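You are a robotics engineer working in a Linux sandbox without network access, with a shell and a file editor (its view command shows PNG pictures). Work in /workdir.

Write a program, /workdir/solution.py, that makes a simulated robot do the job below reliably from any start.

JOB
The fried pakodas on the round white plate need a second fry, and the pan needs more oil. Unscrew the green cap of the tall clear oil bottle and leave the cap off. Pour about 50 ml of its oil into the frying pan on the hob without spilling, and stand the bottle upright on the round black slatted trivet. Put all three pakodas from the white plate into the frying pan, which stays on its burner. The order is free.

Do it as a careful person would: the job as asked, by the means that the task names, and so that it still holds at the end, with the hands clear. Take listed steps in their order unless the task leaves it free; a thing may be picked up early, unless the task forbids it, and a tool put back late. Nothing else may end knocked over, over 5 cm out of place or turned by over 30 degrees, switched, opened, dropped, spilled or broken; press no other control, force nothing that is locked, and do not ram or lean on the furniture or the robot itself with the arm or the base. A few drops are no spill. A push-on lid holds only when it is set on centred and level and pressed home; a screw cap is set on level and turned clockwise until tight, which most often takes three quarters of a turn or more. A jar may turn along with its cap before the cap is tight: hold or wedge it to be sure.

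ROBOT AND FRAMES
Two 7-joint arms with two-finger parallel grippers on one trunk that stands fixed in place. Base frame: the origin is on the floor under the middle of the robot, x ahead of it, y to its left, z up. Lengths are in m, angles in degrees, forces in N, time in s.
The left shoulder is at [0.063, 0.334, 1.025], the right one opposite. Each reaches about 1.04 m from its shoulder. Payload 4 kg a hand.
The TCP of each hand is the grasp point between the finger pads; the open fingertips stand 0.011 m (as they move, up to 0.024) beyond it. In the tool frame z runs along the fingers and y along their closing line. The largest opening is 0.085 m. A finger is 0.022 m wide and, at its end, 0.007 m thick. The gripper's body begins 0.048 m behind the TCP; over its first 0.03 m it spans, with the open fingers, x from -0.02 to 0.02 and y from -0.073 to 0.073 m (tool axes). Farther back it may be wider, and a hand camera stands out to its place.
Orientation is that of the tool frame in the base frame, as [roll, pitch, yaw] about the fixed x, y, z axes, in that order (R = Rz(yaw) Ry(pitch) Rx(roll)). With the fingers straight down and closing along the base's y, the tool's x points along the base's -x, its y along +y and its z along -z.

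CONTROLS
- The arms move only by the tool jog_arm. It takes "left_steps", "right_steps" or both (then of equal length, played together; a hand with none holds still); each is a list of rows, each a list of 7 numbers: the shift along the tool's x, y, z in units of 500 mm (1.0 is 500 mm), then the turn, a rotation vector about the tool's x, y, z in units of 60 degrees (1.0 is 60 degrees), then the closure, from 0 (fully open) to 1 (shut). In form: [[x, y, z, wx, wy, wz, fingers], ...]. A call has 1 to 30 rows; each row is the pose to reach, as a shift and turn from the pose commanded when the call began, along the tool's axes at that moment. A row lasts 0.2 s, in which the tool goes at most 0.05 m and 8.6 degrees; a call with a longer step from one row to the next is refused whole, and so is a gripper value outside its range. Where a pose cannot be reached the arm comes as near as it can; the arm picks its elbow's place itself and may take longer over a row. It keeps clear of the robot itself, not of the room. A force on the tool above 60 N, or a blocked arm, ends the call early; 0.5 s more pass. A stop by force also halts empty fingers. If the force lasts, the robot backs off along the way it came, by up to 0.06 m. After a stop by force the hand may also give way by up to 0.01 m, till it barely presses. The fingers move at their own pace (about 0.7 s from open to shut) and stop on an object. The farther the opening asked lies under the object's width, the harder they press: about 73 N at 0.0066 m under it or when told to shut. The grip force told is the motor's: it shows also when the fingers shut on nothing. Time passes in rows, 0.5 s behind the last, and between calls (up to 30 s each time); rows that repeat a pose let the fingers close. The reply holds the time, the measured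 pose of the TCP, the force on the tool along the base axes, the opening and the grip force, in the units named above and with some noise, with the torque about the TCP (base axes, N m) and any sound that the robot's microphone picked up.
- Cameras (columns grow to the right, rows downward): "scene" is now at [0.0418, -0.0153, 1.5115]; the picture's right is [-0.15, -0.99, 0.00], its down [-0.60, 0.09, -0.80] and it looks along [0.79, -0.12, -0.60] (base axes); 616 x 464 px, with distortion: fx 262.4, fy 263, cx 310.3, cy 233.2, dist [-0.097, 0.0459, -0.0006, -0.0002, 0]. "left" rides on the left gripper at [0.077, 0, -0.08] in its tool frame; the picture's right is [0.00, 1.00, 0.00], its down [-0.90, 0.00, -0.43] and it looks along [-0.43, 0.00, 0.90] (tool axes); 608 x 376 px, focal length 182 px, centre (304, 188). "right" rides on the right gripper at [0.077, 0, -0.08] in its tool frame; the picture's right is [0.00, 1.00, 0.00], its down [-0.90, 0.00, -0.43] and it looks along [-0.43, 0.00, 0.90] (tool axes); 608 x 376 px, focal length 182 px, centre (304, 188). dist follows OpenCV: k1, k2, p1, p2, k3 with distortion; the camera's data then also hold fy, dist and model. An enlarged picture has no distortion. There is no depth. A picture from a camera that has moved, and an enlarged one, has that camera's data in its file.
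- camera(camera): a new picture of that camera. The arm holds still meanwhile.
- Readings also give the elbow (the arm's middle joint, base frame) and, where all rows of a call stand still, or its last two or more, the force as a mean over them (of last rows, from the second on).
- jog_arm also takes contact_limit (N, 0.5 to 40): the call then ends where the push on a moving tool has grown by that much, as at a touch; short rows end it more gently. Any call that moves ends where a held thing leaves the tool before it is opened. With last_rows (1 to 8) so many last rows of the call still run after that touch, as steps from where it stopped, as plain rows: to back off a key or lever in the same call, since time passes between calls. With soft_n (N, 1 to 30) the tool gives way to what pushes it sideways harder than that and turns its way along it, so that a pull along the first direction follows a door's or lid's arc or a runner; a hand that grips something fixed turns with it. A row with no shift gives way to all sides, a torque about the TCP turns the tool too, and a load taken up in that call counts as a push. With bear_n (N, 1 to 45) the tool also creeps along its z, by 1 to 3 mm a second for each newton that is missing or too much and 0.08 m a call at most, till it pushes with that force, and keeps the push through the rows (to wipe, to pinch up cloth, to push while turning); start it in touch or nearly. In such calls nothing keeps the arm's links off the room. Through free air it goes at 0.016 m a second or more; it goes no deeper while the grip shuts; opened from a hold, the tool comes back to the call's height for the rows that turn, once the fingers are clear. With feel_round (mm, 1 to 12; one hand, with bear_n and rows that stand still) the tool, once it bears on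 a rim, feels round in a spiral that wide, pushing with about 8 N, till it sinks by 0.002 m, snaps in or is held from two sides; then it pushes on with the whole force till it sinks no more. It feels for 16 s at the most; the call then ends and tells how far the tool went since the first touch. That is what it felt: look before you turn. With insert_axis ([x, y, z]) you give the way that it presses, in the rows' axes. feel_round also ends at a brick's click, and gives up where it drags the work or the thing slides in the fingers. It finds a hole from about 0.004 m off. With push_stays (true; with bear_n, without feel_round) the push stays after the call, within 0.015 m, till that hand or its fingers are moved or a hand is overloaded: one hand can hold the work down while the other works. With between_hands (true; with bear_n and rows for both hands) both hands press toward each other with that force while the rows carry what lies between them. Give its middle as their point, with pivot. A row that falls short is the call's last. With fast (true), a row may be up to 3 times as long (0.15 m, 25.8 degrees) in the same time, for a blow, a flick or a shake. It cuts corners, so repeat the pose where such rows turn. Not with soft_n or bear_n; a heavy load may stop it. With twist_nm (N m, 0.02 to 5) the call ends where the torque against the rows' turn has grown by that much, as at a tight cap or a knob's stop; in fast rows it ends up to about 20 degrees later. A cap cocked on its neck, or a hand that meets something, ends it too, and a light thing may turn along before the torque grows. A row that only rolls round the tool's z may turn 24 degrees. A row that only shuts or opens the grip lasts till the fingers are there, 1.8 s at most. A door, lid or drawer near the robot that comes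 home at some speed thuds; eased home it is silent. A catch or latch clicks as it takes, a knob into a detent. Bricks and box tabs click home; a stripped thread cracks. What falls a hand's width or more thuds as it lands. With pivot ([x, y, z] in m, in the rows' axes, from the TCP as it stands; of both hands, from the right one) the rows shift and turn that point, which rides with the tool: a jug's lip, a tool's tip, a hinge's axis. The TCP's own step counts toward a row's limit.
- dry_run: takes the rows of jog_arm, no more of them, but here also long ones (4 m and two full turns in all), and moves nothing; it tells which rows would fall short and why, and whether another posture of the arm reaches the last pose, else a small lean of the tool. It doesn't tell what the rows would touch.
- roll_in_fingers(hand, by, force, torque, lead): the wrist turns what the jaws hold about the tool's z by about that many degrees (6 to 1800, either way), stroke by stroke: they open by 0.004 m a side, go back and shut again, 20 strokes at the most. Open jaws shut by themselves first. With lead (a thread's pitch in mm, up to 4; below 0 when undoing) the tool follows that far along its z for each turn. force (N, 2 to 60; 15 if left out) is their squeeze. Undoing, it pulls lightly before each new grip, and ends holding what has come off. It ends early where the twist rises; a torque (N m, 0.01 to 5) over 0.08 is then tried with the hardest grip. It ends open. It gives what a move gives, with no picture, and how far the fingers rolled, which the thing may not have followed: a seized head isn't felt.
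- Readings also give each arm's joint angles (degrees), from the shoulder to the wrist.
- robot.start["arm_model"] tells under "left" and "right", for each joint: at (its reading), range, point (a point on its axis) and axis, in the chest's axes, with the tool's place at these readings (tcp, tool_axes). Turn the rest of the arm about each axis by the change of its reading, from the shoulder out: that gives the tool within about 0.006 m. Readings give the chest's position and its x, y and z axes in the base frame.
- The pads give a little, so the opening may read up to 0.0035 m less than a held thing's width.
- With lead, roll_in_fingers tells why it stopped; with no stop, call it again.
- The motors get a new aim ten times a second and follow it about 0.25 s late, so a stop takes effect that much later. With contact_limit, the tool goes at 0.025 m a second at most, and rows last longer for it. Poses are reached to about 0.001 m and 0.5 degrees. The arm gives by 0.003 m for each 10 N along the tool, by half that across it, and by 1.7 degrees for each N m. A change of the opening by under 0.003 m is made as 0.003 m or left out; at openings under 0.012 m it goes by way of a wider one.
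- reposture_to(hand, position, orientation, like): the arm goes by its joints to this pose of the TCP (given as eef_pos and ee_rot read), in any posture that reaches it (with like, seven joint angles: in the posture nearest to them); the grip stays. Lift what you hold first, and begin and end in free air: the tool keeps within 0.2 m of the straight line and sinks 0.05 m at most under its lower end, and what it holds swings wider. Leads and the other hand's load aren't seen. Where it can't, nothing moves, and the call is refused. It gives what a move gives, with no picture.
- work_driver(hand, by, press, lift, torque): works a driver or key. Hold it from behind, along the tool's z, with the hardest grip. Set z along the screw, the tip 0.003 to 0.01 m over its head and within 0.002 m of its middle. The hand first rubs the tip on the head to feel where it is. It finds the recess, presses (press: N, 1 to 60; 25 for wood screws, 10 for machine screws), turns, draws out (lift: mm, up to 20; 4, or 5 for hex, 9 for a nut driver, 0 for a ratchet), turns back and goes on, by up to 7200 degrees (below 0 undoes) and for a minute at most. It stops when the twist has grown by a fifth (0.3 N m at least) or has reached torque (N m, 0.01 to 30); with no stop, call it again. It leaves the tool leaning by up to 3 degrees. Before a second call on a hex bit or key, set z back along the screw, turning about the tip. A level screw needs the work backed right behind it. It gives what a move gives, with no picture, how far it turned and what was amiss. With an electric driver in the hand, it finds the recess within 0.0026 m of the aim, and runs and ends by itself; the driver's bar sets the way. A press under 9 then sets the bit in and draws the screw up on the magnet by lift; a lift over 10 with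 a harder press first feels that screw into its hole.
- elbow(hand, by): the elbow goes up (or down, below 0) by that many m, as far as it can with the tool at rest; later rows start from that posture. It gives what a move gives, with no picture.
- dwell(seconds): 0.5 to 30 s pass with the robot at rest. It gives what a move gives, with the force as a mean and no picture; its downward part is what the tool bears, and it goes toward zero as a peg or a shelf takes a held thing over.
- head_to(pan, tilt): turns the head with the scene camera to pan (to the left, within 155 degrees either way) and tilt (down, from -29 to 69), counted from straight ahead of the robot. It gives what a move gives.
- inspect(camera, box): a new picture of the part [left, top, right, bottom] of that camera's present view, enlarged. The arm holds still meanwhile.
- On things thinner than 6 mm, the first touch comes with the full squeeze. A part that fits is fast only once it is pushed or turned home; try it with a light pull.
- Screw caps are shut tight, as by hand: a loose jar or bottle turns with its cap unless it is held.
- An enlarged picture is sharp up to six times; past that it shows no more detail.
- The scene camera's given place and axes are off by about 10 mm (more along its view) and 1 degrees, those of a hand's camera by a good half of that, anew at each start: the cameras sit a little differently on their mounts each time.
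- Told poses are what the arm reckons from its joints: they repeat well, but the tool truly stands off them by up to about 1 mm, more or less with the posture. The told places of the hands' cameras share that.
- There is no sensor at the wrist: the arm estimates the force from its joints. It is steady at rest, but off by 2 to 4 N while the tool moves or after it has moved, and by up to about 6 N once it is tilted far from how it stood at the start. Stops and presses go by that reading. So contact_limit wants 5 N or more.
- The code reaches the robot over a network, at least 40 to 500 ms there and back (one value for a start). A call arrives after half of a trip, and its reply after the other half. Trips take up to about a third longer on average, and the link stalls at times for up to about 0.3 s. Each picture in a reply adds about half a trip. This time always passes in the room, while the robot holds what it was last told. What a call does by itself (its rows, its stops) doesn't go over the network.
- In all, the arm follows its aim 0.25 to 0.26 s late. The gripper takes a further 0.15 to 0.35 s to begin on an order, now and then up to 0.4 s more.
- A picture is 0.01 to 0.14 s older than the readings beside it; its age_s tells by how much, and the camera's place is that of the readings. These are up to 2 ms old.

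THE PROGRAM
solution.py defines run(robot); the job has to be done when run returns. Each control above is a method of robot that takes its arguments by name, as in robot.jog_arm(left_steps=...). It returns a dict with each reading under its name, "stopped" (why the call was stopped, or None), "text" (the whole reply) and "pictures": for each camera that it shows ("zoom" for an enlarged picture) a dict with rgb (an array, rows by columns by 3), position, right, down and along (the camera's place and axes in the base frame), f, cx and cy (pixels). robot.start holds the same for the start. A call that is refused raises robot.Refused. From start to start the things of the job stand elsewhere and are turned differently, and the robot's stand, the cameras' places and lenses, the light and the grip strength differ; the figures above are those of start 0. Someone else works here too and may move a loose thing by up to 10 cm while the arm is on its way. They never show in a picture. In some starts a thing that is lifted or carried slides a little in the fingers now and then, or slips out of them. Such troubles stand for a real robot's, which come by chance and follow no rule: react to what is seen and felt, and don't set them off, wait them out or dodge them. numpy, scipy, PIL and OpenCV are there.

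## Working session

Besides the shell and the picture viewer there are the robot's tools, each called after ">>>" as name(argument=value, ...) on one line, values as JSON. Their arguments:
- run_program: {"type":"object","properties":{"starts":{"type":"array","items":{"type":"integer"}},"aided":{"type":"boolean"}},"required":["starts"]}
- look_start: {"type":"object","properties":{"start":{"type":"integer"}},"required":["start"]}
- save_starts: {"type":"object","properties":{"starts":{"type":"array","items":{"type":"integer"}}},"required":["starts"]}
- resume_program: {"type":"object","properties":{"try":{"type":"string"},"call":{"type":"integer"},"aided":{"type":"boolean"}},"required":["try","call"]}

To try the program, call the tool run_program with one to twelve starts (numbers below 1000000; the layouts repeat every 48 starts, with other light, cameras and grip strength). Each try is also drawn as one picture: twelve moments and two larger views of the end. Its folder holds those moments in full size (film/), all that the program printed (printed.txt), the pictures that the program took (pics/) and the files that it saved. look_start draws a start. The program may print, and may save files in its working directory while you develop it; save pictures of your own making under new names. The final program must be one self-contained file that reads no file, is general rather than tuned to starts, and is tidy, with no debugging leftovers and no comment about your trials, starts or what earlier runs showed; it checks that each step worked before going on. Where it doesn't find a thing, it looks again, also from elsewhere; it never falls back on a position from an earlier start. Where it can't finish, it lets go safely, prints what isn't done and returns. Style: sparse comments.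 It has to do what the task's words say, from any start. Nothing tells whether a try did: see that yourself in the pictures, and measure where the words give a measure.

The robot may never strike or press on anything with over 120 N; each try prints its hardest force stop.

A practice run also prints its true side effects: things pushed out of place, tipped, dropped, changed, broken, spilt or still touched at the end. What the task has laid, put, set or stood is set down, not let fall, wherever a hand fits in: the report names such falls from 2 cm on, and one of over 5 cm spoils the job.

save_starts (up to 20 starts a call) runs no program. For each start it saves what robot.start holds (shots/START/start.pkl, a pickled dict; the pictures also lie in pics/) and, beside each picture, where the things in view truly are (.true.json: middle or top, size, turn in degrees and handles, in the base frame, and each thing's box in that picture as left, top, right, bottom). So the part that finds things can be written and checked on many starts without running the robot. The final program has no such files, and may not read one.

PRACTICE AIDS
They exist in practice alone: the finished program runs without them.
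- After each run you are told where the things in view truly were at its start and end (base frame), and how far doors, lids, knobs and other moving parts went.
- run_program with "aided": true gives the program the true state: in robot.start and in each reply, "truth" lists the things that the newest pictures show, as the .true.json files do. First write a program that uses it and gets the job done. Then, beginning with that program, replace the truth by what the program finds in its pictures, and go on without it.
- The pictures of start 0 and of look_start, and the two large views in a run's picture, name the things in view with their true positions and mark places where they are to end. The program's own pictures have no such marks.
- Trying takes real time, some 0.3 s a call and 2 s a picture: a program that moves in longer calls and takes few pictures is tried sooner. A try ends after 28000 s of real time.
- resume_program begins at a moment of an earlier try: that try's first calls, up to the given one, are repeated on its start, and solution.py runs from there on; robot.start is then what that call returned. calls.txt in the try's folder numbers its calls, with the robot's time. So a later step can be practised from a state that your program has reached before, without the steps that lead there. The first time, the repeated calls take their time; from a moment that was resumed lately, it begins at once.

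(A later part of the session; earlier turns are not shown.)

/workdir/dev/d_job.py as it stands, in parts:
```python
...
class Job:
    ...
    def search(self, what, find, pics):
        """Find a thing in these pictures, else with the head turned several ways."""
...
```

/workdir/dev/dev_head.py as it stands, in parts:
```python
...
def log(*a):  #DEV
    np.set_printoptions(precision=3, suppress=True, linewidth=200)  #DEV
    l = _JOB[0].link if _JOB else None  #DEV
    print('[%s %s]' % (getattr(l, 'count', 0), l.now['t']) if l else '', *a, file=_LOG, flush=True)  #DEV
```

```bash
cd /workdir/dev; cat d_job.py; cat e9.py
```

```text
# ---------------------------------------------------------------- the job

PAN_SLOTS = ((0.018, -0.03), (0.018, 0.03), (-0.035, 0.0))
CAP_GRIP = COUNTER + CAP_TOP - CAP_HEIGHT + fingertip(2 * CAP_RADIUS)
BODY_GRIP, BODY_DEPTH = 0.1, 0.002
LIP = np.array([BOTTLE_HEIGHT - BODY_GRIP, MOUTH_RADIUS, -BODY_DEPTH])
LEFT_POST, RIGHT_POST = np.array([0.45, 0.25, 1.16]), np.array([0.42, -0.42, 1.235])
SIDE_POST = np.array([0.5, 0.0, 1.08])
POUR_YAW = -10
CAMERA_OFFSET = 0.077
GRIP_STEP = 0.0034
TOUCH, PINCH, BODY_SQUEEZE = 0.9, 2.5, 34.0
DATA = []
OIL_WANTED, OIL_WEIGHT = 50.0, 0.92 * 9.81e-3


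class Job:
    def __init__(self, robot):
        self.link = Link(robot)
        self.left, self.right = Arm(self.link, 'left'), Arm(self.link, 'right')
        self.pan = self.plate = self.trivet = self.cap = None
        self.in_pan = []

    def check(self, tag, name, p, offset=(0, 0)):  #DEV
        ts = self.link.truth.get(name)  #DEV
        if p is None or not ts: return log(tag, p)  #DEV
        t = min(ts, key=lambda t: apart(t['centre'], p))  #DEV
        log(tag, p, 'err mm', ((p - t['centre'])[:2] - offset) * 1000, 'true', t['centre'], t.get('yaw'), t.get('tilt'))  #DEV

    def search(self, what, find, pics):
        """Find a thing in these pictures, else with the head turned several ways."""
        for pic in pics:
            found = find(pic)
            if found is not None:
                return found
        for pan, tilt in ((-5, 42), (-35, 48), (25, 48), (-5, 62)):
            self.link.call('head_to', pan=pan, tilt=tilt)
            found = find(self.link.picture('scene'))
            if found is not None:
                return found
        raise Unfinished(f'the {what} is not to be seen')

    def survey(self):
        self.link.call('head_to', pan=-5, tilt=42)
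        self.right_views = self.right.calibrate(RIGHT_POST, 25)
        self.right.go(RIGHT_POST, tool_axes(self.right.yaw_to(RIGHT_POST), 90))
        left_views = self.left.calibrate(LEFT_POST, -35)
        self.pan = self.search('pan', find_pan, left_views[::-1] + self.right_views[::-1])
        self.plate = self.search('white plate', find_plate, left_views)
        self.trivet = self.search('trivet', find_trivet, left_views[::-1] + self.right_views)
        self.check('pan', 'frying pan', self.pan, (0.034, 0.076)); self.check('plate', 'side plate', self.plate); self.check('trivet', 'trivet', self.trivet)  #DEV

    # -- pakodas

    def move_pakodas(self):
        for _ in range(9):
            lumps = self.pakodas_on_plate()
            if not lumps and len(self.in_pan) < 3:
                lumps = self.stray_pakodas()
            if not lumps:
                break
            if self.pick_pakoda(lumps):
                self.place_pakoda()
        if lumps or len(self.in_pan) < 3:
            raise Unfinished(f'{len(self.in_pan)} of the 3 pakodas are seen in the pan')

    def pakodas_on_plate(self):
        arm = self.left
        arm.move(at_height(self.plate, 1.05), tool_axes(arm.yaw_to(self.plate), 90), step=0.045, angle=8)
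        pic = arm.look()
        self.plate = self.search('white plate', find_plate, [pic])
        lumps = [p for p, _ in find_pakodas(pic, PLATE_FLOOR + PAKODA_HALF, around(self.plate, 0.13))]
        log('lumps', len(lumps))  #DEV
        return [p for p in lumps if apart(p, self.plate) < PLATE_RADIUS]

    def stray_pakodas(self):
        """Pakodas that lie beside the way from the plate to the pan."""
        arm = self.left
        way = self.plate + np.linspace(0, 1, 20)[:, None] * (self.pan - self.plate)
        for p, pitch in ((way[0], 90), (way[8], 70)):
            arm.move(at_height(p, 1.1), tool_axes(bearing(self.pan - self.plate), pitch))
            found = [p for p, _ in find_pakodas(arm.look(), COUNTER + PAKODA_HALF, around(way[8], 0.4))
                     if apart(way, p).min() < 0.22 and apart(p, self.pan) > PAN_RADIUS + 0.02]
            log('strays', found)  #DEV
            if found:
                return found
        self.count_in_pan(arm)
        return []

    def sight_pakoda(self, lump, within):
        found = [f for f in find_pakodas(self.left.look(), lump[2], around(lump, 0.07)) if apart(f[0], lump) < within]
        self.check(' sight', 'pakoda', found[0][0] if found else None)  #DEV
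        return min(found, key=lambda f: apart(f[0], lump), default=None)

    def closing_yaw(self, lump, outlines, others):
        """The turn of the hand that shuts across the narrow side with the fingers clear of the other pakodas."""
        def cost(yaw):
            fingers = [lump + s * 0.028 * heading(yaw + 90) for s in (-1, 1)]
            crowding = sum(max(0, 0.033 - apart(f, o)) for f in fingers for o in others)
            return np.mean([breadth(o, yaw + a) for o in outlines for a in (80, 90, 100)]) + crowding

        return min(self.left.yaw_to(lump) + np.arange(-88, 89, 4), key=cost)

    def pick_pakoda(self, lumps):
        arm = self.left
        lump, *others = sorted(lumps, key=lambda p: apart(p, self.pan))
        # Seen from straight above with the hand turned both ways, the camera's own offset cancels.
        sights = []
        for roll in (88, -88):
            R = tool_axes(arm.yaw_to(lump), 90, roll)
            arm.move(lump + 0.08 * UP - CAMERA_OFFSET * R[:, 0], R, angle=8.4)
            sights.append(self.sight_pakoda(lump, 0.025))
        if None in sights or apart(sights[0][0], sights[1][0]) > 0.02:
            return False
        (first, second), outlines = zip(*sights)
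        lump = (first + second) / 2
        yaw = self.closing_yaw(lump, outlines, others)
        width = np.mean([breadth(o, yaw + 90) for o in outlines])
        self.check(' lump yaw %.0f width %.4f' % (yaw, width), 'pakoda', lump)  #DEV
        if self.reach_round(lump, tool_axes(yaw, 90), width) and self.pinch(width):
            self.held_at = arm.axes.T @ (lump - arm.pos) * [1, 0, 1]
            if arm.move(arm.pos + 0.012 * UP, step=0.005) and arm.squeeze > PINCH / 3:
                return True
            log(' lost', arm.width, arm.squeeze)  #DEV
        arm.grip(arm.width + 0.006)
        arm.move(at_height(arm.pos, lump[2] + 0.07))
        arm.grip(OPEN)
        return False

    def reach_round(self, lump, R, width):
        """Lower the fingers on both sides of the pakoda, right down to what it lies on."""
        arm = self.left
        floor = lump[2] - PAKODA_HALF
        arm.asked = width + 0.02
        arm.move(lump + 0.042 * UP, R, angle=8.4)
        sight = self.sight_pakoda(lump, 0.012)
        if sight is None:
            return False
        arm.feel_to(at_height(lump, floor + 0.008 + fingertip(arm.asked)), R, step=0.003, limit=6)
        if self.sight_pakoda(sight[0], 0.007) is None:
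            return False
        arm.asked = width + 0.008
        arm.feel_to(at_height(lump, floor - 0.003 + fingertip(arm.asked)), R, step=0.0012, limit=5)
        log(' touch %.4f' % (arm.pos[2] - fingertip(arm.width)), [apart(arm.pos + s * (arm.width / 2 + 0.004) * R[:, 1], self.plate) for s in (-1, 1)], arm.reading('wrist_force'), (arm.pos - lump) * 1000)  #DEV
        arm.move(at_height(lump, arm.pos[2] + 0.002), R)
        return arm.pos[2] - fingertip(arm.width) < lump[2]

    def pinch(self, width):
        """Find the pakoda's width by the lightest touch, and only then squeeze."""
        arm = self.left
        asked, touches = width + 0.001, 0
        while asked > 0.02:
            arm.grip(max(arm.width, arm.asked) + 0.004)
            arm.grip(asked)
            log('  grip %.4f' % asked, arm.width, arm.squeeze)  #DEV
            touches = touches + 1 if arm.squeeze >= TOUCH else 0
            if touches == 2:
                arm.grip(asked - GRIP_STEP)
                log('  firm %.4f' % arm.asked, arm.width, arm.squeeze)  #DEV
                for _ in range(4):  #DEV
                    if arm.squeeze < 2: break  #DEV
                    arm.grip(asked + 0.006); arm.grip(asked - GRIP_STEP); log('  firm %.4f' % arm.asked, arm.width, arm.squeeze)  #DEV
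                return arm.squeeze >= PINCH
            if not touches:
                asked -= 0.0007
        return False

    def pan_poses(self):
        """The hand's pose for setting a pakoda on the next free place in the pan."""
        arm = self.left
        yaw = arm.yaw_to(self.pan)
        slots = [at_height(self.pan, PAN_FLOOR + 0.019) + a * heading(yaw) + b * heading(yaw + 90) for a, b in PAN_SLOTS]
        slot = max(slots, key=lambda s: min([0.04] + [apart(s, p) for p in self.in_pan]))
        for pitch in range(75, 29, -3):
            R = tool_axes(yaw, pitch)
            pos = slot - R @ self.held_at
            if arm.reaches(pos, R) and arm.reaches(pos + 0.06 * UP, R):
                return pos, R
        raise Unfinished('the pan is out of reach')

    def place_pakoda(self):
        arm = self.left
        pos, R = self.pan_poses()
        back = -unit(at_height(R[:, 2], 0))
        held = (arm.move(at_height(arm.pos, PAN_RIM + 0.03), step=0.015)
                and arm.move(pos + 0.06 * UP + 0.04 * back, R, step=0.025, angle=5) and arm.squeeze > 0.7)
        log(' over pan', held, arm.width, arm.squeeze, arm.reading('joint angles'))  #DEV
        if held:
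            pan = find_pan(arm.look(), around(self.pan, 0.25))
            self.check(' pan', 'frying pan', pan, (0.034, 0.076))  #DEV
            if pan is not None and apart(pan, self.pan) > 0.008:
                self.pan = pan
                pos, R = self.pan_poses()
            arm.move(pos + 0.035 * UP, R, step=0.015)
            arm.feel_to(pos, R, limit=6)
            arm.look(); log(' release', arm.pos - pos, arm.squeeze, [t['foot_top_z'] for t in self.link.truth.get('pakoda') or []])  #DEV
            arm.grip(arm.width + 0.01)
        arm.move(arm.pos + 0.05 * UP, step=0.015)
        arm.asked = OPEN
        arm.move(pos + 0.11 * UP + 0.09 * back, R)
        self.count_in_pan(arm)

    def count_in_pan(self, arm):
        pic = arm.zoom(arm.look(), self.pan, 0.12)
        pan = find_pan(pic, around(self.pan, 0.15))
        self.pan = self.pan if pan is None else pan
        self.in_pan = [p for p, _ in find_pakodas(pic, PAN_FLOOR + 0.016, around(self.pan, 0.11)) if apart(p, self.pan) < 0.085]
        log('in pan', [(p - self.pan)[:2] * 1000 for p in self.in_pan], [(t['foot_top_z'], t['tilt']) for t in self.link.truth.get('pakoda') or []])  #DEV

    # -- getting hold of the bottle

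    def cap_axes(self, cap):
        """The steepest way for the right hand to come at the cap."""
        grasp = at_height(cap, CAP_GRIP)
        for pitch in range(90, 44, -5):
            R = tool_axes(self.right.yaw_to(cap), pitch)
            if self.right.reaches(grasp, R) and self.right.reaches(grasp + 0.05 * UP, R):
                return R
        raise Unfinished('the bottle is out of reach')

    def side_yaw(self, foot):
        """The direction from which the left hand best takes a bottle that stands here, or None."""
        for yaw in (-70, -60, -80, -90, -50, -100, -110, -120):
            R = tool_axes(yaw, 0)
            grasp = foot + BODY_GRIP * UP
            back = grasp - 0.12 * R[:, 2] + 0.07 * UP
            if self.left.reaches(grasp, R) and self.left.reaches(back, R) and (back - 0.31 * R[:, 2])[0] > 0.22:
                return yaw
        return None

    def fit_to_open(self, p):
        reach = apart(p, self.right.chain.shoulder)
        return 0.26 < reach < 0.48 and self.side_yaw(at_height(p, COUNTER)) is not None

    def sight_cap(self):
        arm = self.right
        pic = arm.look()
        cap = find_cap(pic)
        return None if cap is None else find_cap(arm.zoom(pic, cap - 0.012 * UP, 0.04), around(cap, 0.03))

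    def grip_cap(self):
        """Shut the right hand on the cap of the standing bottle."""
        arm = self.right
        for _ in range(5):
            R = self.cap_axes(self.cap)
            over = at_height(self.cap, CAP_GRIP + 0.05)
            arm.move(at_height(arm.pos, max(arm.pos[2], over[2])))
            arm.move(over, R)
            sights = []
            for roll in (88, -88):
                arm.move(over, R @ turn(UP, roll), angle=8.4)
                sights.append(self.sight_cap())
                self.check(' cap', 'lid', sights[-1])  #DEV
            arm.move(over, R, angle=8.4)
            last = self.sight_cap()
            self.check(' cap', 'lid', last)  #DEV
            if last is None:
                arm.move(RIGHT_POST, tool_axes(arm.yaw_to(RIGHT_POST), 90))
                self.cap = self.search('green cap', find_cap, [arm.look()])
                continue
            if any(s is None or apart(s, last) > 0.012 for s in sights) or apart(last, self.cap) > 0.025:
                self.cap = last
                continue
            self.cap = np.mean(sights, 0)
            grasp = at_height(self.cap, CAP_GRIP) - 0.012 * at_height(R[:, 2], 0)
            arm.move(grasp + 0.035 * UP, R)
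            if arm.feel_to(grasp, R):
                last = self.sight_cap()
                self.check(' cap down', 'lid', last)  #DEV
                if last is not None and apart(last, self.cap) < 0.006:
                    arm.settle(grasp, R)
                    arm.grip(0)
                    log(' cap grip', arm.width, arm.squeeze, R[2, 2])  #DEV
                    if abs(arm.width - 2 * CAP_RADIUS) < 0.005:
                        return
                    arm.grip(OPEN)
        raise Unfinished('the right hand got no hold of the cap')

    def bring_bottle_near(self):
        """Leave the right hand upright on the cap, with the bottle where both hands can work on it."""
        arm = self.right
        self.cap = self.search('green cap', find_cap, [arm.look()] + self.right_views)
        self.check('cap', 'lid', self.cap)  #DEV
        for _ in range(4):
            self.grip_cap()
            if arm.axes[2, 2] < -0.999 and self.fit_to_open(self.cap):
                return
            self.trivet = self.search('trivet', find_trivet, [arm.look()])
            points, room = bare_worktop(self.right_views + [arm.look()], self.cap, self.trivet)
            points = points[(room > 0.055) & (apart(points, arm.chain.shoulder) < 0.455)]
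            spot = next((p for p in points[np.argsort(apart(points, self.cap))][:150] if self.fit_to_open(p)), None)
            if spot is None:
                raise Unfinished('there is no free place to open the bottle')
            shift = at_height(spot - self.cap, 0)
            log('carry', self.cap, 'to', spot)  #DEV
            clear = apart(self.cap + np.linspace(0, 1, 20)[:, None] * shift, self.trivet).min() > TRIVET_RADIUS + 0.05
            start = arm.pos
            lift = (0.012 if clear else 0.035) * UP
            if arm.move(start + lift, step=0.005) and arm.move(start + lift + shift, step=0.012):
                arm.set_down(start[2])
            self.cap = self.cap + at_height(arm.pos - start, 0)
            log(' set', arm.pos - start)  #DEV
            arm.grip(OPEN)
            arm.move(arm.pos + 0.05 * UP, step=0.015)
        raise Unfinished('the bottle could not be brought within reach of both hands')

    def grip_body(self):
        """Turn the bottle by its cap till a flat side faces the left hand, and shut that hand on it."""
        left, right = self.left, self.right
        foot = at_height(right.pos, COUNTER)
        yaw = self.side_yaw(foot)
        R = tool_axes(yaw, 0)
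        grasp = foot + BODY_GRIP * UP + BODY_DEPTH * R[:, 2]
        left.go(SIDE_POST, tool_axes(-80, 0))
        left.move(grasp - 0.12 * R[:, 2] + 0.07 * UP, R)
        for _ in range(5):
            facing = find_facing(left.zoom(left.look(), foot + 0.09 * UP, 0.075), foot)
            log('facing', facing, self.link.truth.get('sunflower oil bottle'), foot)  #DEV
            skew = 20 if facing is None else wrap(yaw - facing, 90)
            if abs(skew) < 2.5:
                break
            right.move(right.pos, turn(UP, skew) @ right.axes, angle=4)
        else:
            raise Unfinished('the bottle could not be turned square to the left hand')
        left.move(grasp - 0.06 * R[:, 2], R, step=0.02)
        left.settle(grasp - 0.06 * R[:, 2], R)
        if not left.feel_to(grasp, R):
            raise Unfinished('the left hand does not fit round the bottle')
        for asked in (0.076, 0.075, 0.074, 0.073):
            left.grip(OPEN)
            left.grip(asked)
            log('body', asked, left.width, left.squeeze)  #DEV
            if left.squeeze > BODY_SQUEEZE:
                break
        self.in_hand('gripped')  #DEV

    def in_hand(self, tag):  #DEV
        arm = self.left; pic = arm.look(); t = (self.link.truth.get('sunflower oil bottle') or [None])[0]  #DEV
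        DATA.append(dict(tag='hand', when=tag, pic=pic, pos=arm.pos, R=arm.axes, truth=t))  #DEV
        log('in hand', tag, arm.width, arm.squeeze, t and (arm.axes.T @ (t['centre'] - arm.pos) * 1000, t['tilt'], t['yaw']))  #DEV

    # -- the cap

    def take_cap_off(self):
        arm = self.right
        start = arm.pos
        for _ in range(3):
            reply = self.link.call('roll_in_fingers', hand='right', by=-720, force=40, torque=2.0, lead=-3)
            log('roll', arm.pos - start, arm.width, arm.squeeze, self.left.width, self.left.squeeze, arm.reading('joint angles'))  #DEV
            if 'come off' in reply['text']:
                break
        arm.asked = 0
        if not arm.feel_to(start + 0.04 * UP, limit=12) or abs(arm.width - 2 * CAP_RADIUS) > 0.005:
            raise Unfinished('the cap did not come off')
        self.in_hand('opened')  #DEV
        self.cap_place = at_height(start, COUNTER + fingertip(2 * CAP_RADIUS))
        arm.unwind()
        aside = arm.pos + 0.19 * heading(-100)
        arm.move(aside, tool_axes(arm.yaw_to(aside), 70))

    def put_cap_down(self):
        """On the place where the bottle stood."""
        arm, down = self.right, self.cap_place
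        R = tool_axes(arm.yaw_to(down), 90)
        arm.move(down + 0.2 * UP, R)
        arm.move(down + 0.015 * UP, R)
        if np.linalg.norm(arm.pos - down) > 0.025 or not arm.set_down(down[2]):
            raise Unfinished('the cap could not be put down')
        arm.look(); log('cap down', arm.pos - down, arm.width, self.link.truth.get('lid'))  #DEV
        arm.grip(0.06)
        arm.move(down + 0.2 * UP, R)
        arm.asked = OPEN
        arm.move(RIGHT_POST, tool_axes(35, 60))

    # -- pouring

    def pour_pose(self, tilt):
        """The left hand's pose with the bottle's lip over the pan, as low as is safe at this tilt."""
        R = tool_axes(POUR_YAW, 0, tilt)
        along = np.linspace(0, BOTTLE_HEIGHT, 28)
        side = np.c_[along - BODY_GRIP, np.interp(along, [0.19, 0.245], [BOTTLE_HALF, CAP_RADIUS]), 0 * along]
        hand = [[x, y, z] for x in (-0.015, 0.015) for y, z in ((0.05, 0.01), (0.075, -0.04))]
        rim = (np.vstack([side, hand]) - LIP) @ R.T
        target = self.pan + 0.012 * heading(POUR_YAW + 90)
        floor = np.interp(apart(target + rim, self.pan), [PAN_RADIUS + 0.02, PAN_RADIUS + 0.06], [PAN_RIM, GRATE])
        return at_height(target, (floor - rim[:, 2]).max() + np.interp(tilt, [0, 60], [0.055, 0.025])) - R @ LIP, R

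    def tilt_to(self, start, end, rate=4.0):
        n = int(np.ceil(abs(end - start) / rate))
        return self.left.play([self.pour_pose(a) for a in np.linspace(start, end, n + 1)[1:]])

    def carry_to_pan(self):
        arm = self.left
        pos, R = self.pour_pose(0)
        arm.move(arm.pos + 0.02 * UP, step=0.006)
        arm.move(at_height(arm.pos, pos[2]), step=0.015)
        arm.move(pos, R, step=0.02, angle=3)
        self.in_hand('at pan')  #DEV

    def weigh(self):
        """The time and the upward force on the resting left hand, in ml of oil."""
        reply = self.link.call('dwell', seconds=0.8)
        return reply['t'] - 0.9, reply['left_mean force'][2] / OIL_WEIGHT

    def pour(self):
        arm = self.left
        def shot(tag):
            n = self.link.call('inspect', camera='left', box=[205, 90, 448, 240])
            DATA.append(dict(tag=tag, t=self.link.now['t'], pic=n['pictures']['zoom'], pos=arm.pos, R=arm.axes, mount=arm.mount, truth=self.link.truth.get('sunflower oil bottle'), width=arm.width, tilt=tilt))
        def weigh():
            s = self.weigh()
            DATA.append(dict(tag='w', t=s[0], ml=s[1], R=arm.axes, moment=arm.reading('moment')))
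            return s
        def step(tilt):
            t0 = self.link.now['t']
            arm.play([self.pour_pose(tilt)])
            DATA.append(dict(tag='step', t0=t0, t=self.link.now['t'], tilt=tilt))
        tilt = 72
        self.tilt_to(0, tilt)
        shot('dry'); self.in_hand('tilted')
        tilts = [tilt]
        total = 0
        while tilt < 94.5:
            tilt += 4.0 if tilt < 79 else 1.5
            tilts.append(tilt)
            step(tilt)
            shot('dry')
            samples = [weigh(), weigh()]
            rate = lambda: (samples[-1][1] - samples[max(-3, -len(samples))][1]) / (samples[-1][0] - samples[max(-3, -len(samples))][0])
            got = lambda: samples[-1][1] - samples[0][1]
            while rate() > (1.0 if len(samples) < 3 else 2.2) and total + got() + 3.4 * rate() < OIL_WANTED:
                shot('wet')
                samples.append(weigh())
            wet = len(samples) > 2 and got() > 3 or total > 0
            if wet:
                total += got() + 1.2 * max(0, (samples[1][1] - samples[0][1]) / (samples[1][0] - samples[0][0]))
            shot('dry')
            log('tilt %.1f %.2f total %.1f' % (tilt, np.degrees(np.arccos(arm.axes[2, 0])), total), np.round(np.array(samples) - samples[0], 1).tolist())
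            if total + 2.2 * rate() >= OIL_WANTED - 4:
                break
        back = tilts[-5]
        self.tilt_to(tilt, back - 4, 6); tilt = back; step(tilt); shot('after')
        self.right.zoom(self.right.look(), self.pan + 0.06 * UP, 0.16); shot('after'); self.in_hand('poured')
        self.tilt_to(back, 0, 6)
        self.in_hand('upright')

    # -- the trivet

    def stand_bottle(self):
        arm, eye = self.left, self.right
        self.trivet = self.search('trivet', find_trivet, [eye.look()])
        self.check('trivet', 'trivet', self.trivet)  #DEV
        yaw = self.side_yaw(self.trivet)
        if yaw is None:
            raise Unfinished('the trivet is out of reach')
        R = tool_axes(yaw, 0)
        down = self.trivet + BODY_GRIP * UP + BODY_DEPTH * R[:, 2]
        arm.move(at_height(down, arm.pos[2]), R, step=0.02, angle=3)
        arm.move(down + 0.03 * UP, R, step=0.015)
        arm.settle(down + 0.03 * UP, R)
        self.in_hand('hover')  #DEV
        self.check('hover trivet', 'trivet', find_trivet(eye.zoom(eye.look(), self.trivet, 0.17), around(self.trivet, 0.22)))  #DEV
        if not arm.set_down(down[2]):
            raise Unfinished('the bottle found no footing on the trivet')
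        log('stood', arm.pos - down); self.in_hand('stood')  #DEV
        arm.grip(OPEN)
        arm.move(arm.pos - 0.07 * R[:, 2], step=0.006)
        arm.move(down - 0.15 * R[:, 2] + 0.04 * UP, R)
        DATA.append(dict(tag='end', pic=arm.look(), eye=eye.look(), trivet=self.trivet, truth=self.link.truth.get('sunflower oil bottle'))); log('end', self.link.truth.get('sunflower oil bottle'), self.trivet)  #DEV


def run(robot):
    import traceback, pickle
    job = Job(robot); _JOB.append(job)
    job.survey()
    try:
        job.move_pakodas()
    except Exception:
        log(traceback.format_exc())
    try:
        job.left.go(LEFT_POST, tool_axes(-12, 90))
        job.bring_bottle_near()
        job.grip_body()
        job.take_cap_off()
        job.carry_to_pan()
        job.put_cap_down()
        job.pour()
        job.stand_bottle()
    except Exception:
        log(traceback.format_exc())
        if not hasattr(robot, 'S'): print('FAILED')
        else: raise
    if not hasattr(robot, 'S'): pickle.dump(DATA, open('pour.pkl', 'wb'))
```

```bash
cd /workdir/runs; python3 - <<'E'
import re,glob
import numpy as np
for s in (1,15,24):
    rows=[]
    for l in open(f'020_start{s}/log.txt'):
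        m=re.search(r'CAP (\S+) (\S+) (\d) (\d) (\[.*?\]) (\[.*?\]) (\[.*?\])',l)
        if m: rows.append((round(float(m[1]),1),float(m[2]),int(m[3]),int(m[4]),eval(m[5]),eval(m[6]),eval(m[7])))
    rows.sort()
    print('==',s,len(rows))
    print(' | '.join(f"{r[0]} m{r[2]}r{r[3]} dt{r[4][0]} w{r[4][1]} F{r[4][2]},{r[5][1]},{r[6][1]}"+('S' if len(r[4])>3 else '') for r in rows if r[0]<37.6 or r[4][2]>1 or r[6][1]>1))
rows=[]
for l in open(f'020_start3/log.txt'):
    m=re.search(r'AIR (\S+) (\S+) (\d) (\d) (\[.*?\]) (\[.*?\]) (\[.*?\])',l)
    if m: rows.append((float(m[1]),float(m[2]),int(m[3]),int(m[4]),eval(m[5]),eval(m[6]),eval(m[7])))
rows.sort()
print(' | '.join(f"{r[0]} b{r[1]} m{r[2]}r{r[3]} dt{r[4][0]} w{r[4][1]},{r[5][0]},{r[6][0]}" for r in rows))
E
```

```text
== 1 64
35.2 m0r1 dt1.5 w36.4 F4.3,4.4,4.4 | 35.3 m0r2 dt1.3 w36.4 F4.9,4.9,4.8 | 35.3 m0r3 dt1.6 w36.4 F5.7,5.2,5.3 | 35.3 m1r2 dt1.4 w36.4 F4.3,4.1,4.2 | 35.4 m0r4 dt1.8 w36.4 F4.4,4.8,4.7 | 35.5 m1r3 dt1.6 w36.4 F5.5,6.0,5.2 | 35.5 m1r3 dt1.6 w36.4 F6.1,6.4,5.4 | 35.9 m0r1 dt0.9 w36.4 F0.1,0.9,0.2 | 35.9 m0r4 dt1.7 w36.4 F1.0,1.0,0.9 | 36.0 m0r1 dt1.2 w36.4 F0.0,0.1,0.1 | 36.2 m0r1 dt1.2 w36.4 F0.2,0.3,0.2 | 36.2 m1r5 dt2.0 w36.4 F0.3,0.9,0.5 | 36.3 m0r1 dt1.2 w36.4 F1.3,1.5,1.4 | 36.4 m0r1 dt1.0 w36.4 F1.4,1.5,1.3 | 36.4 m0r4 dt1.7 w36.4 F0.5,0.4,0.4 | 36.4 m1r2 dt1.1 w36.4 F1.4,0.6,1.3 | 36.5 m1r5 dt2.0 w36.4 F0.8,1.0,0.9 | 36.6 m1r6 dt2.2 w36.4 F0.3,0.1,0.3 | 36.6 m0r1 dt1.2 w36.4 F0.0,0.0,0.1 | 36.7 m0r1 dt1.1 w36.4 F0.1,0.0,0.1 | 36.7 m0r4 dt1.8 w37.2 F0.1,0.1,0.1 | 37.0 m0r1 dt1.1 w37.7 F0.0,0.1,0.0 | 37.0 m0r1 dt1.2 w37.7 F0.1,0.1,0.2 | 37.0 m1r5 dt1.7 w37.7 F0.0,0.1,0.0 | 37.1 m0r1 dt1.1 w37.2 F0.0,0.0,0.1 | 37.1 m1r2 dt1.1 w37.7 F0.2,0.1,0.0 | 37.2 m0r4 dt1.7 w37.7 F0.1,0.1,0.1 | 37.3 m1r4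 dt1.8 w37.7 F0.0,0.2,0.0 | 37.4 m0r1 dt1.6 w37.7 F0.0,0.0,0.0 | 37.4 m1r3 dt1.5 w37.7 F0.1,0.0,0.0 | 37.4 m0r3 dt1.6 w37.7 F0.1,0.0,0.1 | 37.5 m1r2 dt1.3 w37.7 F0.1,0.1,0.1 | 37.5 m1r5 dt1.8 w37.7 F0.0,0.0,0.0 | 37.5 m0r4 dt1.5 w37.7 F0.0,0.1,0.1
== 15 51
35.2 m1r2 dt1.7 w36.4 F4.5,5.4,5.0 | 35.3 m0r3 dt1.7 w36.4 F4.8,4.3,4.7 | 35.4 m0r1 dt1.4 w36.4 F5.2,4.8,4.3 | 35.5 m0r2 dt1.6 w36.4 F5.6,6.1,6.1 | 35.6 m0r4 dt2.1 w36.4 F1.7,1.8,1.4 | 35.6 m1r4 dt2.1 w36.4 F5.4,5.3,5.5 | 35.6 m1r4 dt2.1 w36.4 F0.8,1.4,1.3 | 35.7 m1r2 dt1.6 w36.4 F1.6,1.0,0.7 | 35.7 m1r2 dt1.7 w36.4 F4.1,4.7,4.7 | 35.7 m1r4 dt2.1 w36.4 F1.3,0.8,0.8 | 35.8 m0r4 dt1.8 w36.4 F4.9,4.7,5.0 | 35.9 m0r1 dt1.4 w36.4 F1.2,1.1,1.3 | 35.9 m0r2 dt1.7 w36.4 F0.5,0.4,0.4 | 36.0 m0r2 dt1.6 w36.4 F0.6,1.2,0.2 | 36.1 m1r3 dt1.8 w36.4 F0.0,0.0,0.0 | 36.5 m0r1 dt1.5 w36.4 F0.7,0.2,0.1 | 36.5 m1r2 dt1.6 w36.4 F0.2,0.0,0.1 | 36.5 m1r3 dt1.7 w36.4 F1.6,1.2,0.5 | 36.6 m0r1 dt1.5 w36.4 F0.8,0.3,0.2 | 36.7 m1r2 dt1.7 w36.4 F0.1,0.3,0.1 | 36.9 m0r2 dt1.8 w37.6 F0.0,0.0,0.0 | 36.9 m0r3 dt1.7 w37.2 F0.0,0.1,0.1 | 37.0 m0r1 dt1.4 w37.6 F0.1,0.1,0.0 | 37.1 m1r2 dt1.6 w37.6 F0.1,0.1,0.0 | 37.2 m1r4 dt2.1 w37.6 F0.1,0.0,0.1 | 37.3 m1r6 dt2.4 w37.6 F0.0,0.2,0.1 | 37.3 m1r5 dt2.3 w37.2 F0.1,0.0,0.0 | 37.4 m0r1 dt1.2 w37.2 F0.1,0.1,0.0 | 37.4 m0r1 dt1.3 w37.6 F0.1,0.0,0.1 | 37.4 m0r3 dt1.8 w37.2 F0.0,0.1,0.0 | 37.4 m0r4 dt2.1 w37.6 F0.0,0.1,0.1
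== 24 61
35.3 m0r4 dt1.8 w36.4 F4.8,5.1,5.2 | 35.4 m1r3 dt1.6 w36.4 F4.6,5.3,5.5 | 35.7 m0r3 dt1.6 w36.4 F1.5,1.1,1.2 | 35.7 m0r4 dt1.8 w36.4 F4.9,5.2,4.3 | 35.7 m1r5 dt2.0 w36.4 F4.4,5.2,5.1 | 35.7 m1r3 dt2.0 w36.4 F4.8,5.2,5.2 | 35.7 m1r6 dt2.6 w36.4 F1.6,1.7,1.4 | 35.9 m0r1 dt1.2 w36.4 F0.5,0.5,0.7 | 36.0 m0r1 dt1.2 w36.4 F0.4,0.3,0.7 | 36.0 m0r4 dt1.6 w36.4 F1.4,1.3,1.1 | 36.0 m1r2 dt1.4 w36.4 F0.4,0.4,0.0 | 36.1 m0r1 dt1.2 w36.4 F0.1,0.3,0.5 | 36.1 m1r5 dt2.0 w36.4 F1.5,1.1,0.8 | 36.1 m1r5 dt2.2 w36.4 F0.0,0.1,0.1 | 36.2 m1r6 dt2.1 w36.4 F1.6,1.2,1.4 | 36.5 m0r3 dt1.6 w36.4 F0.0,0.3,0.2 | 36.5 m0r2 dt1.4 w36.4 F0.7,0.1,0.7 | 36.7 m0r2 dt1.2 w37.1 F0.0,0.0,0.1 | 36.7 m0r1 dt1.1 w36.4 F0.0,0.1,0.1 | 36.9 m0r3 dt1.6 w37.1 F0.1,0.1,0.0 | 36.9 m0r3 dt1.6 w37.1 F0.1,0.1,0.1 | 36.9 m1r2 dt1.3 w37.1 F0.1,0.0,0.1 | 36.9 m1r4 dt1.7 w37.1 F0.0,0.1,0.1 | 36.9 m1r3 dt1.6 w37.1 F0.0,0.0,0.1 | 37.0 m0r4 dt1.6 w37.1 F0.2,0.0,0.1 | 37.0 m0r4 dt1.8 w37.1 F0.1,0.1,0.1 | 37.0 m0r3 dt1.5 w37.1 F0.1,0.1,0.0 | 37.1 m0r2 dt1.3 w37.1 F0.1,0.1,0.2 | 37.2 m0r1 dt0.9 w37.1 F0.0,0.0,0.1 | 37.3 m1r4 dt1.6 w37.1 F0.0,0.0,0.0 | 37.4 m1r5 dt2.0 w37.1 F0.0,0.0,0.1 | 37.4 m1r6 dt2.2 w37.1 F0.0,0.0,0.0 | 37.5 m0r3 dt1.6 w37.1 F0.1,0.1,0.1
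-7.0 b40.4 m0r2 dt1.5 w33.2,33.2,33.2 | -7.0 b40.4 m0r3 dt1.5 w33.2,33.2,33.2 | -5.0 b40.4 m1r5 dt1.9 w35.2,35.2,35.2 | -5.0 b40.4 m1r5 dt2.1 w35.2,35.2,35.2 | -3.6 b40.4 m0r1 dt1.4 w36.4,36.4,36.4 | -3.6 b40.4 m0r1 dt1.4 w36.4,36.4,36.4 | -3.6 b40.4 m0r2 dt1.1 w36.4,36.4,36.4 | -3.6 b40.4 m1r2 dt1.6 w36.4,36.4,36.4 | -3.6 b40.4 m1r3 dt1.3 w36.4,36.4,36.4 | -3.6 b40.4 m1r3 dt1.3 w36.4,36.4,36.4 | -3.2 b40.4 m0r2 dt1.1 w37.2,37.2,37.2 | -3.2 b40.4 m0r3 dt1.3 w37.2,37.2,37.2 | -3.2 b40.4 m1r4 dt1.5 w37.2,37.2,37.2 | -3.2 b40.4 m1r4 dt1.5 w37.2,37.2,37.2 | -2.8 b40.4 m0r1 dt1.4 w37.2,37.2,37.2 | -2.8 b40.4 m0r1 dt1.4 w37.2,37.2,37.2 | -2.8 b40.4 m0r3 dt1.3 w37.2,37.2,37.2 | -2.8 b40.4 m1r4 dt1.5 w37.2,37.2,37.2 | -2.2 b40.4 m0r1 dt1.4 w37.2,37.2,37.2 | -2.2 b40.4 m0r1 dt1.4 w37.2,37.2,37.2 | -2.2 b40.4 m0r2 dt1.1 w37.2,37.2,37.2 | -2.2 b40.4 m0r3 dt1.3 w37.2,37.2,37.2 | -2.2 b40.4 m1r2 dt1.1 w37.2,37.2,37.2 | -2.2 b40.4 m1r5 dt1.7 w37.2,37.2,37.2 | -2.2 b40.4 m1r5 dt1.7 w37.2,37.2,37.2 | -1.7 b40.4 m0r2 dt1.6 w37.2,37.2,37.2 | -1.7 b40.4 m0r2 dt1.7 w37.2,37.2,37.2 | -1.7 b40.4 m1r4 dt1.6 w37.2,37.2,37.2 | -1.4 b40.4 m0r1 dt0.9 w40.4,40.4,40.4 | -1.4 b40.4 m0r1 dt0.9 w40.4,40.4,40.4 | -1.4 b40.4 m0r1 dt1.0 w40.4,40.4,40.4 | -1.4 b40.4 m0r2 dt1.1 w40.4,40.4,40.4 | -1.4 b40.4 m0r3 dt1.3 w40.4,40.4,40.4 | -1.4 b40.4 m0r3 dt1.3 w40.4,40.4,40.4 | -1.0 b40.4 m0r3 dt1.3 w40.4,40.4,40.4 | -0.5 b40.4 m0r1 dt0.9 w40.4,40.4,40.4 | -0.5 b40.4 m0r1 dt1.0 w40.4,40.4,40.4 | 1.0 b40.4 m0r1 dt0.9 w40.4,40.4,40.4 | 1.0 b40.4 m1r4 dt1.5 w40.4,40.4,40.4 | 1.0 b40.4 m1r5 dt1.7 w40.4,40.4,40.4 | 2.0 b40.4 m1r2 dt1.2 w40.4,40.4,40.4 | 2.0 b40.4 m1r3 dt1.3 w40.4,40.4,40.4 | 2.0 b40.4 m1r3 dt1.4 w40.4,40.4,40.4 | 2.8 b40.4 m0r1 dt1.4 w43.2,43.2,43.2 | 2.8 b40.4 m0r1 dt1.5 w43.2,43.2,43.2 | 2.8 b40.4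 m0r2 dt1.6 w43.2,43.2,43.2 | 2.8 b40.4 m1r4 dt1.5 w43.2,43.2,43.2 | 3.2 b40.4 m0r2 dt1.7 w43.2,43.2,43.2 | 3.2 b40.4 m1r5 dt1.8 w43.2,43.2,43.2
```

```bash
cd /workdir/runs; cat ../dev/griplog.sh; bash /workdir/dev/griplog.sh 020_start{18,33,10,36,43}
```

```text
for d in "$@"; do echo -n "== $d"; grep -E "  grip|  firm|lump yaw|over pan|lost|left the" $d/log.txt | awk '{ if ($3=="grip") { if ($6>0.5) printf "%s>%s/%s ", substr($4,4), substr($5,4), $6; else printf "." } else if ($3=="firm") printf "F%s>%s/%s ", substr($4,4), substr($5,4), $6; else if ($3=="lump") {printf "\n w%s: ", $7} else if ($3=="over") printf "| over %s %s", $6,$7; else if ($3=="lost") printf " LOST %s %s",$4,$5; else if ($3=="!") printf "[stop r%s] ", $8; else printf "%s %s", $3,$4 } END {print ""}' | cut -c1-260; done
== 020_start18
 w0.0299: ..295>296/0.6 288>283/5.7 288>293/1.0 F254>276/12.1 F254>279/9.0 F254>279/11.6 F254>279/8.9 F254>276/10.6 | over 0.0276 9.9
 w0.0329: .........276>276/3.6 276>276/2.4 F242>268/14.1 F242>268/9.9 F242>268/11.7 F242>264/15.0 F242>268/9.7 | over 0.0268 9.7
 w0.0308: ....290>293/0.7 .276>272/5.5 276>276/0.6 269>276/3.0 269>276/2.0 F235>26/12.7 F235>26/9.1 F235>26/13.8 F235>264/10.1 F235>26/11.9 | over 0.026 11.5
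== 020_start33
 w0.0301: 311>316/1.0 ..297>297/0.6 .283>292/1.3 283>292/0.9 F249>275/17.3 F249>275/11.2 F249>275/14.2 F249>275/14.5 F249>275/14.8 | over 0.0275 14.4
 w0.0340: ........294>297/0.7 .280>275/4.1 280>275/2.1 F246>267/10.9 F246>267/8.9 [stop r4] F246>257/4.5 F246>257/6.7 [stop r4] F246>243/0.4 
 w0.0290: .............209>216/1.9 209>216/1.6 F175>205/21.2 F175>205/17.0 F175>205/15.3 F175>205/14.9 F175>208/15.0 | over 0.0208 15.2
 w0.0318: ........[stop r4] ....244>243/1.0 244>24/2.4 F210>227/11.6 F210>232/9.0 F210>227/12.5 F210>232/9.1 F210>232/8.3 | over 0.0232 8.0
== 020_start10
 w0.0284: 294>296/0.8 287>292/1.9 287>292/1.0 F253>278/9.4 F253>274/7.6 F253>278/7.6 F253>274/7.5 F253>266/18.5 | over 0.0274 7.1
 w0.0312: ......280>281/0.7 [stop r3] 273>348/1.3 273>281/1.3 [stop r4] F239>255/7.4 F239>255/6.4 F239>255/7.3 F239>255/7.5 F239>255/7.0 | over 0.0255 7.2
 w0.0305: .....280>281/0.8 273>278/2.4 273>281/2.2 F239>263/10.2 F239>259/14.2 F239>266/10.4 F239>263/12.3 F239>259/7.1 | over 0.0259 7.8
== 020_start36
 w0.0301: ....283>293/1.4 283>279/6.4 F249>276/14.0 F249>276/12.9 F249>279/12.6 F249>279/12.6 F249>279/12.4 | over 0.0276 12.5
 w0.0335: 345>352/0.9 ....317>308/0.9 ...[stop r4] ...275>272/6.8 [stop r4] 275>352/1.9 F241>26/11.8 F241>264/8.9 F241>264/11.5 F241>264/8.6 F241>264/10.8 | over 0.0264 11.6
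 w0.0307: .310>312/0.8 .296>3/0.6 ..275>272/4.3 275>279/0.9 F241>264/13.1 F241>203/0.0 
 w0.0262: 
 w0.0262: ....244>243/0.6 ...216>217/3.4 216>217/4.4 F182>207/17.1 F182>207/14.3 F182>207/14.3 F182>207/15.9 F182>207/15.9 | over 0.0207 15.8
== 020_start43
 w0.0302: ....284>288/1.5 284>291/1.0 F250>276/15.2 F250>279/9.3 F250>276/10.9 F250>276/12.2 F250>276/11.7 | over 0.0276 12.1
 w0.0335: .........282>285/0.7 275>276/3.5 275>273/4.8 F241>267/11.5 F241>267/12.0 F241>267/11.8 F241>267/12.9 F241>267/11.6 | over 0.0267 11.7
 w0.0312: ..308>312/0.6 ....273>276/1.1 273>279/1.0 F239>261/11.7 F239>264/8.8 F239>264/10.4 F239>264/8.3 F239>264/10.0 | over 0.0264 10.1
```

```bash
cd /workdir/runs; for s in 33 36 10; do echo == $s; grep -E "  grip|  firm|lump yaw|   !" 020_start$s/log.txt | awk '{ if ($3=="grip"||$3=="firm") printf "%s%.1f %s>%s/%s | ", ($3=="firm"?"F":""), substr($2,1,length($2)-1)-t, substr($4,4), substr($5,4), $6; else if ($3=="lump") printf "\n"; else printf "\n  %s\n", substr($0,1,170); t=substr($2,1,length($2)-1) }'; echo; done; cat 020_start36/printed.txt | tail -20
```

```text
== 33

15.5 311>316/1.0 | 3.8 311>313/0.0 | 3.4 304>305/0.1 | 3.8 297>297/0.6 | 3.5 290>297/0.0 | 3.8 283>292/1.3 | 3.8 283>292/0.9 | F1.9 249>275/17.3 | F3.6 249>275/11.2 | F3.8 249>275/14.2 | F3.8 249>275/14.5 | F3.7 249>275/14.8 | 

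  [80 164.3]    ! jog_arm stopped in row 7 (left hand): the force on the tool changed by as much as was asked; the commanded pose now lies on the row's line, as far along a
4.6 350>351/0.1 | 3.2 343>343/0.0 | 3.8 336>332/0.1 | 3.8 329>332/0.1 | 3.6 322>324/0.1 | 3.6 315>313/0.2 | 3.6 308>313/0.5 | 3.5 301>305/0.5 | 3.8 294>297/0.7 | 3.6 287>284/0.1 | 3.6 280>275/4.1 | 3.6 280>275/2.1 | F1.9 246>267/10.9 | F3.7 246>267/8.9 | 
  [110 218.3]    ! jog_arm stopped in row 4 (left hand): the held thing left the tool; the commanded pose is now the measured one {}
F0.0 246>257/4.5 | F3.5 246>257/6.7 | 
  [114 226.0]    ! jog_arm stopped in row 4 (left hand): the held thing left the tool; the commanded pose is now the measured one {}
F0.0 246>243/0.4 | 

  [128 255.3]    ! jog_arm stopped in row 8 (left hand): the force on the tool changed by as much as was asked; the commanded pose now lies on the row's line, as far along 
4.7 300>3/0.0 | 3.6 293>292/0.0 | 3.6 286>292/0.1 | 3.6 279>281/0.0 | 3.6 272>273/0.2 | 3.7 265>273/0.0 | 3.6 258>259/0.1 | 3.4 251>251/0.4 | 3.4 244>24/0.4 | 3.8 237>227/0.1 | 8.2 230>219/0.4 | 3.7 223>227/0.1 | 3.4 216>219/0.0 | 3.8 209>216/1.9 | 3.6 209>216/1.6 | F1.9 175>205/21.2 | F3.6 175>205/17.0 | F3.6 175>205/15.3 | F4.0 175>205/14.9 | F3.7 175>208/15.0 | 

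  [191 374.1]    ! jog_arm stopped in row 8 (left hand): the force on the tool changed by as much as was asked; the commanded pose now lies on the row's line, as far along 
4.7 328>327/0.1 | 3.8 321>316/0.0 | 3.6 314>316/0.1 | 3.2 307>308/0.1 | 3.6 300>3/0.0 | 3.9 293>3/0.3 | 3.8 286>289/0.1 | 3.6 279>281/0.3 | 
  [210 407.8]    ! jog_arm stopped in row 4 (left hand): the held thing left the tool; the commanded pose is now the measured one {}
0.0 272>267/0.3 | 3.6 265>267/0.0 | 3.3 258>259/0.2 | 3.4 251>248/0.1 | 3.8 244>243/1.0 | 3.8 244>24/2.4 | F1.7 210>227/11.6 | F3.6 210>232/9.0 | F4.1 210>227/12.5 | F3.8 210>232/9.1 | F3.9 210>232/8.3 | 
== 36


  [33 74.5]    ! jog_arm stopped in row 8 (left hand): the force on the tool changed by as much as was asked; the commanded pose now lies on the row's line, as far along as
4.8 311>312/0.1 | 3.7 304>304/0.2 | 3.9 297>296/0.4 | 3.7 290>296/0.3 | 3.8 283>293/1.4 | 4.2 283>279/6.4 | F2.0 249>276/14.0 | F3.9 249>276/12.9 | F4.1 249>279/12.6 | F4.0 249>279/12.6 | F4.0 249>279/12.4 | 
  [61 130.4]    ! jog_arm stopped in row 8 (left hand): the force on the tool changed by as much as was asked; the commanded pose now lies on the row's line, as far along a

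16.2 345>352/0.9 | 4.3 345>352/0.1 | 3.7 338>34/0.0 | 3.6 331>34/0.1 | 4.1 324>333/0.0 | 3.8 317>308/0.9 | 3.8 317>315/0.2 | 4.3 310>319/0.1 | 4.3 303>308/0.1 | 
  [99 202.6]    ! jog_arm stopped in row 4 (left hand): the held thing left the tool; the commanded pose is now the measured one {}
0.0 296>3/0.3 | 3.7 289>293/0.4 | 4.3 282>279/0.3 | 3.7 275>272/6.8 | 
  [107 218.0]    ! jog_arm stopped in row 4 (left hand): the held thing left the tool; the commanded pose is now the measured one {}
0.0 275>352/1.9 | F2.2 241>26/11.8 | F4.0 241>264/8.9 | F4.2 241>264/11.5 | F4.0 241>264/8.6 | F4.2 241>264/10.8 | 
  [122 250.8]    ! jog_arm stopped in row 7 (left hand): the force on the tool changed by as much as was asked; the commanded pose now lies on the row's line, as far along 


  [139 282.6]    ! jog_arm stopped in row 8 (left hand): the force on the tool changed by as much as was asked; the commanded pose now lies on the row's line, as far along 
5.0 317>315/0.0 | 3.9 310>312/0.8 | 3.9 303>3/0.1 | 4.2 296>3/0.6 | 3.9 289>293/0.2 | 4.0 282>279/0.2 | 4.1 275>272/4.3 | 8.3 275>279/0.9 | F2.6 241>264/13.1 | F4.8 241>203/0.0 | 


  [190 396.6]    ! jog_arm stopped in row 8 (left hand): the force on the tool changed by as much as was asked; the commanded pose now lies on the row's line, as far along 
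4.9 272>272/0.0 | 3.7 265>264/0.3 | 4.1 258>264/0.4 | 3.9 251>256/0.2 | 3.6 244>243/0.6 | 3.6 237>236/0.1 | 4.3 230>236/0.0 | 3.9 223>224/0.1 | 4.0 216>217/3.4 | 3.9 216>217/4.4 | F2.0 182>207/17.1 | F4.0 182>207/14.3 | F4.2 182>207/14.3 | F4.1 182>207/15.9 | F4.2 182>207/15.9 | 
== 10


  [33 77.4]    ! jog_arm stopped in row 7 (left hand): the force on the tool changed by as much as was asked; the commanded pose now lies on the row's line, as far along as
4.6 294>296/0.8 | 3.8 287>292/1.9 | 3.7 287>292/1.0 | F2.5 253>278/9.4 | F3.9 253>274/7.6 | F3.9 253>278/7.6 | F4.1 253>274/7.5 | F4.5 253>266/18.5 | 

  [72 152.7]    ! jog_arm stopped in row 8 (left hand): the force on the tool changed by as much as was asked; the commanded pose now lies on the row's line, as far along a
4.6 322>318/0.0 | 3.6 315>318/0.0 | 3.7 308>307/0.0 | 3.9 301>3/0.5 | 3.5 294>3/0.5 | 3.7 287>292/0.5 | 3.8 280>281/0.7 | 
  [89 182.8]    ! jog_arm stopped in row 3 (left hand): the held thing left the tool; the commanded pose is now the measured one {}
0.0 273>348/1.3 | 3.8 273>281/1.3 | 
  [92 189.0]    ! jog_arm stopped in row 4 (left hand): the held thing left the tool; the commanded pose is now the measured one {}
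F0.0 239>255/7.4 | F4.0 239>255/6.4 | F3.9 239>255/7.3 | F4.0 239>255/7.5 | F3.9 239>255/7.0 | 

  [123 245.2]    ! jog_arm stopped in row 7 (left hand): the force on the tool changed by as much as was asked; the commanded pose now lies on the row's line, as far along 
4.8 315>318/0.0 | 3.5 308>307/0.0 | 4.0 301>3/0.2 | 8.3 294>3/0.2 | 3.5 287>289/0.3 | 3.9 280>281/0.8 | 3.7 273>278/2.4 | 4.4 273>281/2.2 | F2.4 239>263/10.2 | F4.0 239>259/14.2 | F3.9 239>266/10.4 | F4.4 239>263/12.3 | F4.7 239>259/7.1 | 
```

```bash
cd /workdir/runs; sed -n '1,3p' 020_start10/calls.txt | cut -c1-200; for a in "10 84 93" "10 128 134" "36 102 110" "36 150 160" "33 106 116" "33 204 212"; do set -- $a; echo "== $a"; awk -v a=$2 -v b=$3 '$1+0>=a && $1+0<=b' 020_start$1/calls.txt | cut -c1-110; done
```

```text
1 1.2 s head_to
2 4.1 s reposture_to
3 4.4 s camera
== 10 84 93
84 173.8 s jog_arm
85 175.7 s jog_arm
86 177.7 s jog_arm
87 179.5 s jog_arm
88 181.4 s jog_arm
89 182.8 s jog_arm
90 184.8 s jog_arm
91 186.6 s jog_arm
92 189.0 s jog_arm
93 191.0 s jog_arm
== 10 128 134
128 253.5 s jog_arm
129 255.5 s jog_arm
130 257.5 s jog_arm
131 259.4 s jog_arm
132 265.8 s jog_arm
133 267.5 s jog_arm
134 269.3 s jog_arm
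== 36 102 110
102 208.4 s jog_arm
103 210.6 s jog_arm
104 212.3 s jog_arm
105 214.3 s jog_arm
106 216.4 s jog_arm
107 218.0 s jog_arm
108 220.2 s jog_arm
109 222.2 s jog_arm
110 224.2 s jog_arm
== 36 150 160
150 303.5 s jog_arm
151 305.6 s jog_arm
152 307.5 s jog_arm
153 309.5 s jog_arm
154 311.6 s jog_arm
155 313.5 s jog_arm
156 319.9 s jog_arm
157 322.5 s jog_arm
158 324.5 s jog_arm
159 327.3 s jog_arm
160 328.9 s jog_arm
== 33 106 116
106 210.5 s jog_arm
107 212.4 s jog_arm
108 214.2 s jog_arm
109 215.9 s jog_arm
110 218.3 s jog_arm
111 219.9 s jog_arm
112 221.8 s jog_arm
113 223.7 s jog_arm
114 226.0 s jog_arm
115 227.9 s jog_arm
116 228.9 s jog_arm
== 33 204 212
204 396.9 s jog_arm
205 398.8 s jog_arm
206 400.7 s jog_arm
207 402.4 s jog_arm
208 404.3 s jog_arm
209 406.0 s jog_arm
210 407.8 s jog_arm
211 409.7 s jog_arm
212 411.4 s jog_arm
```

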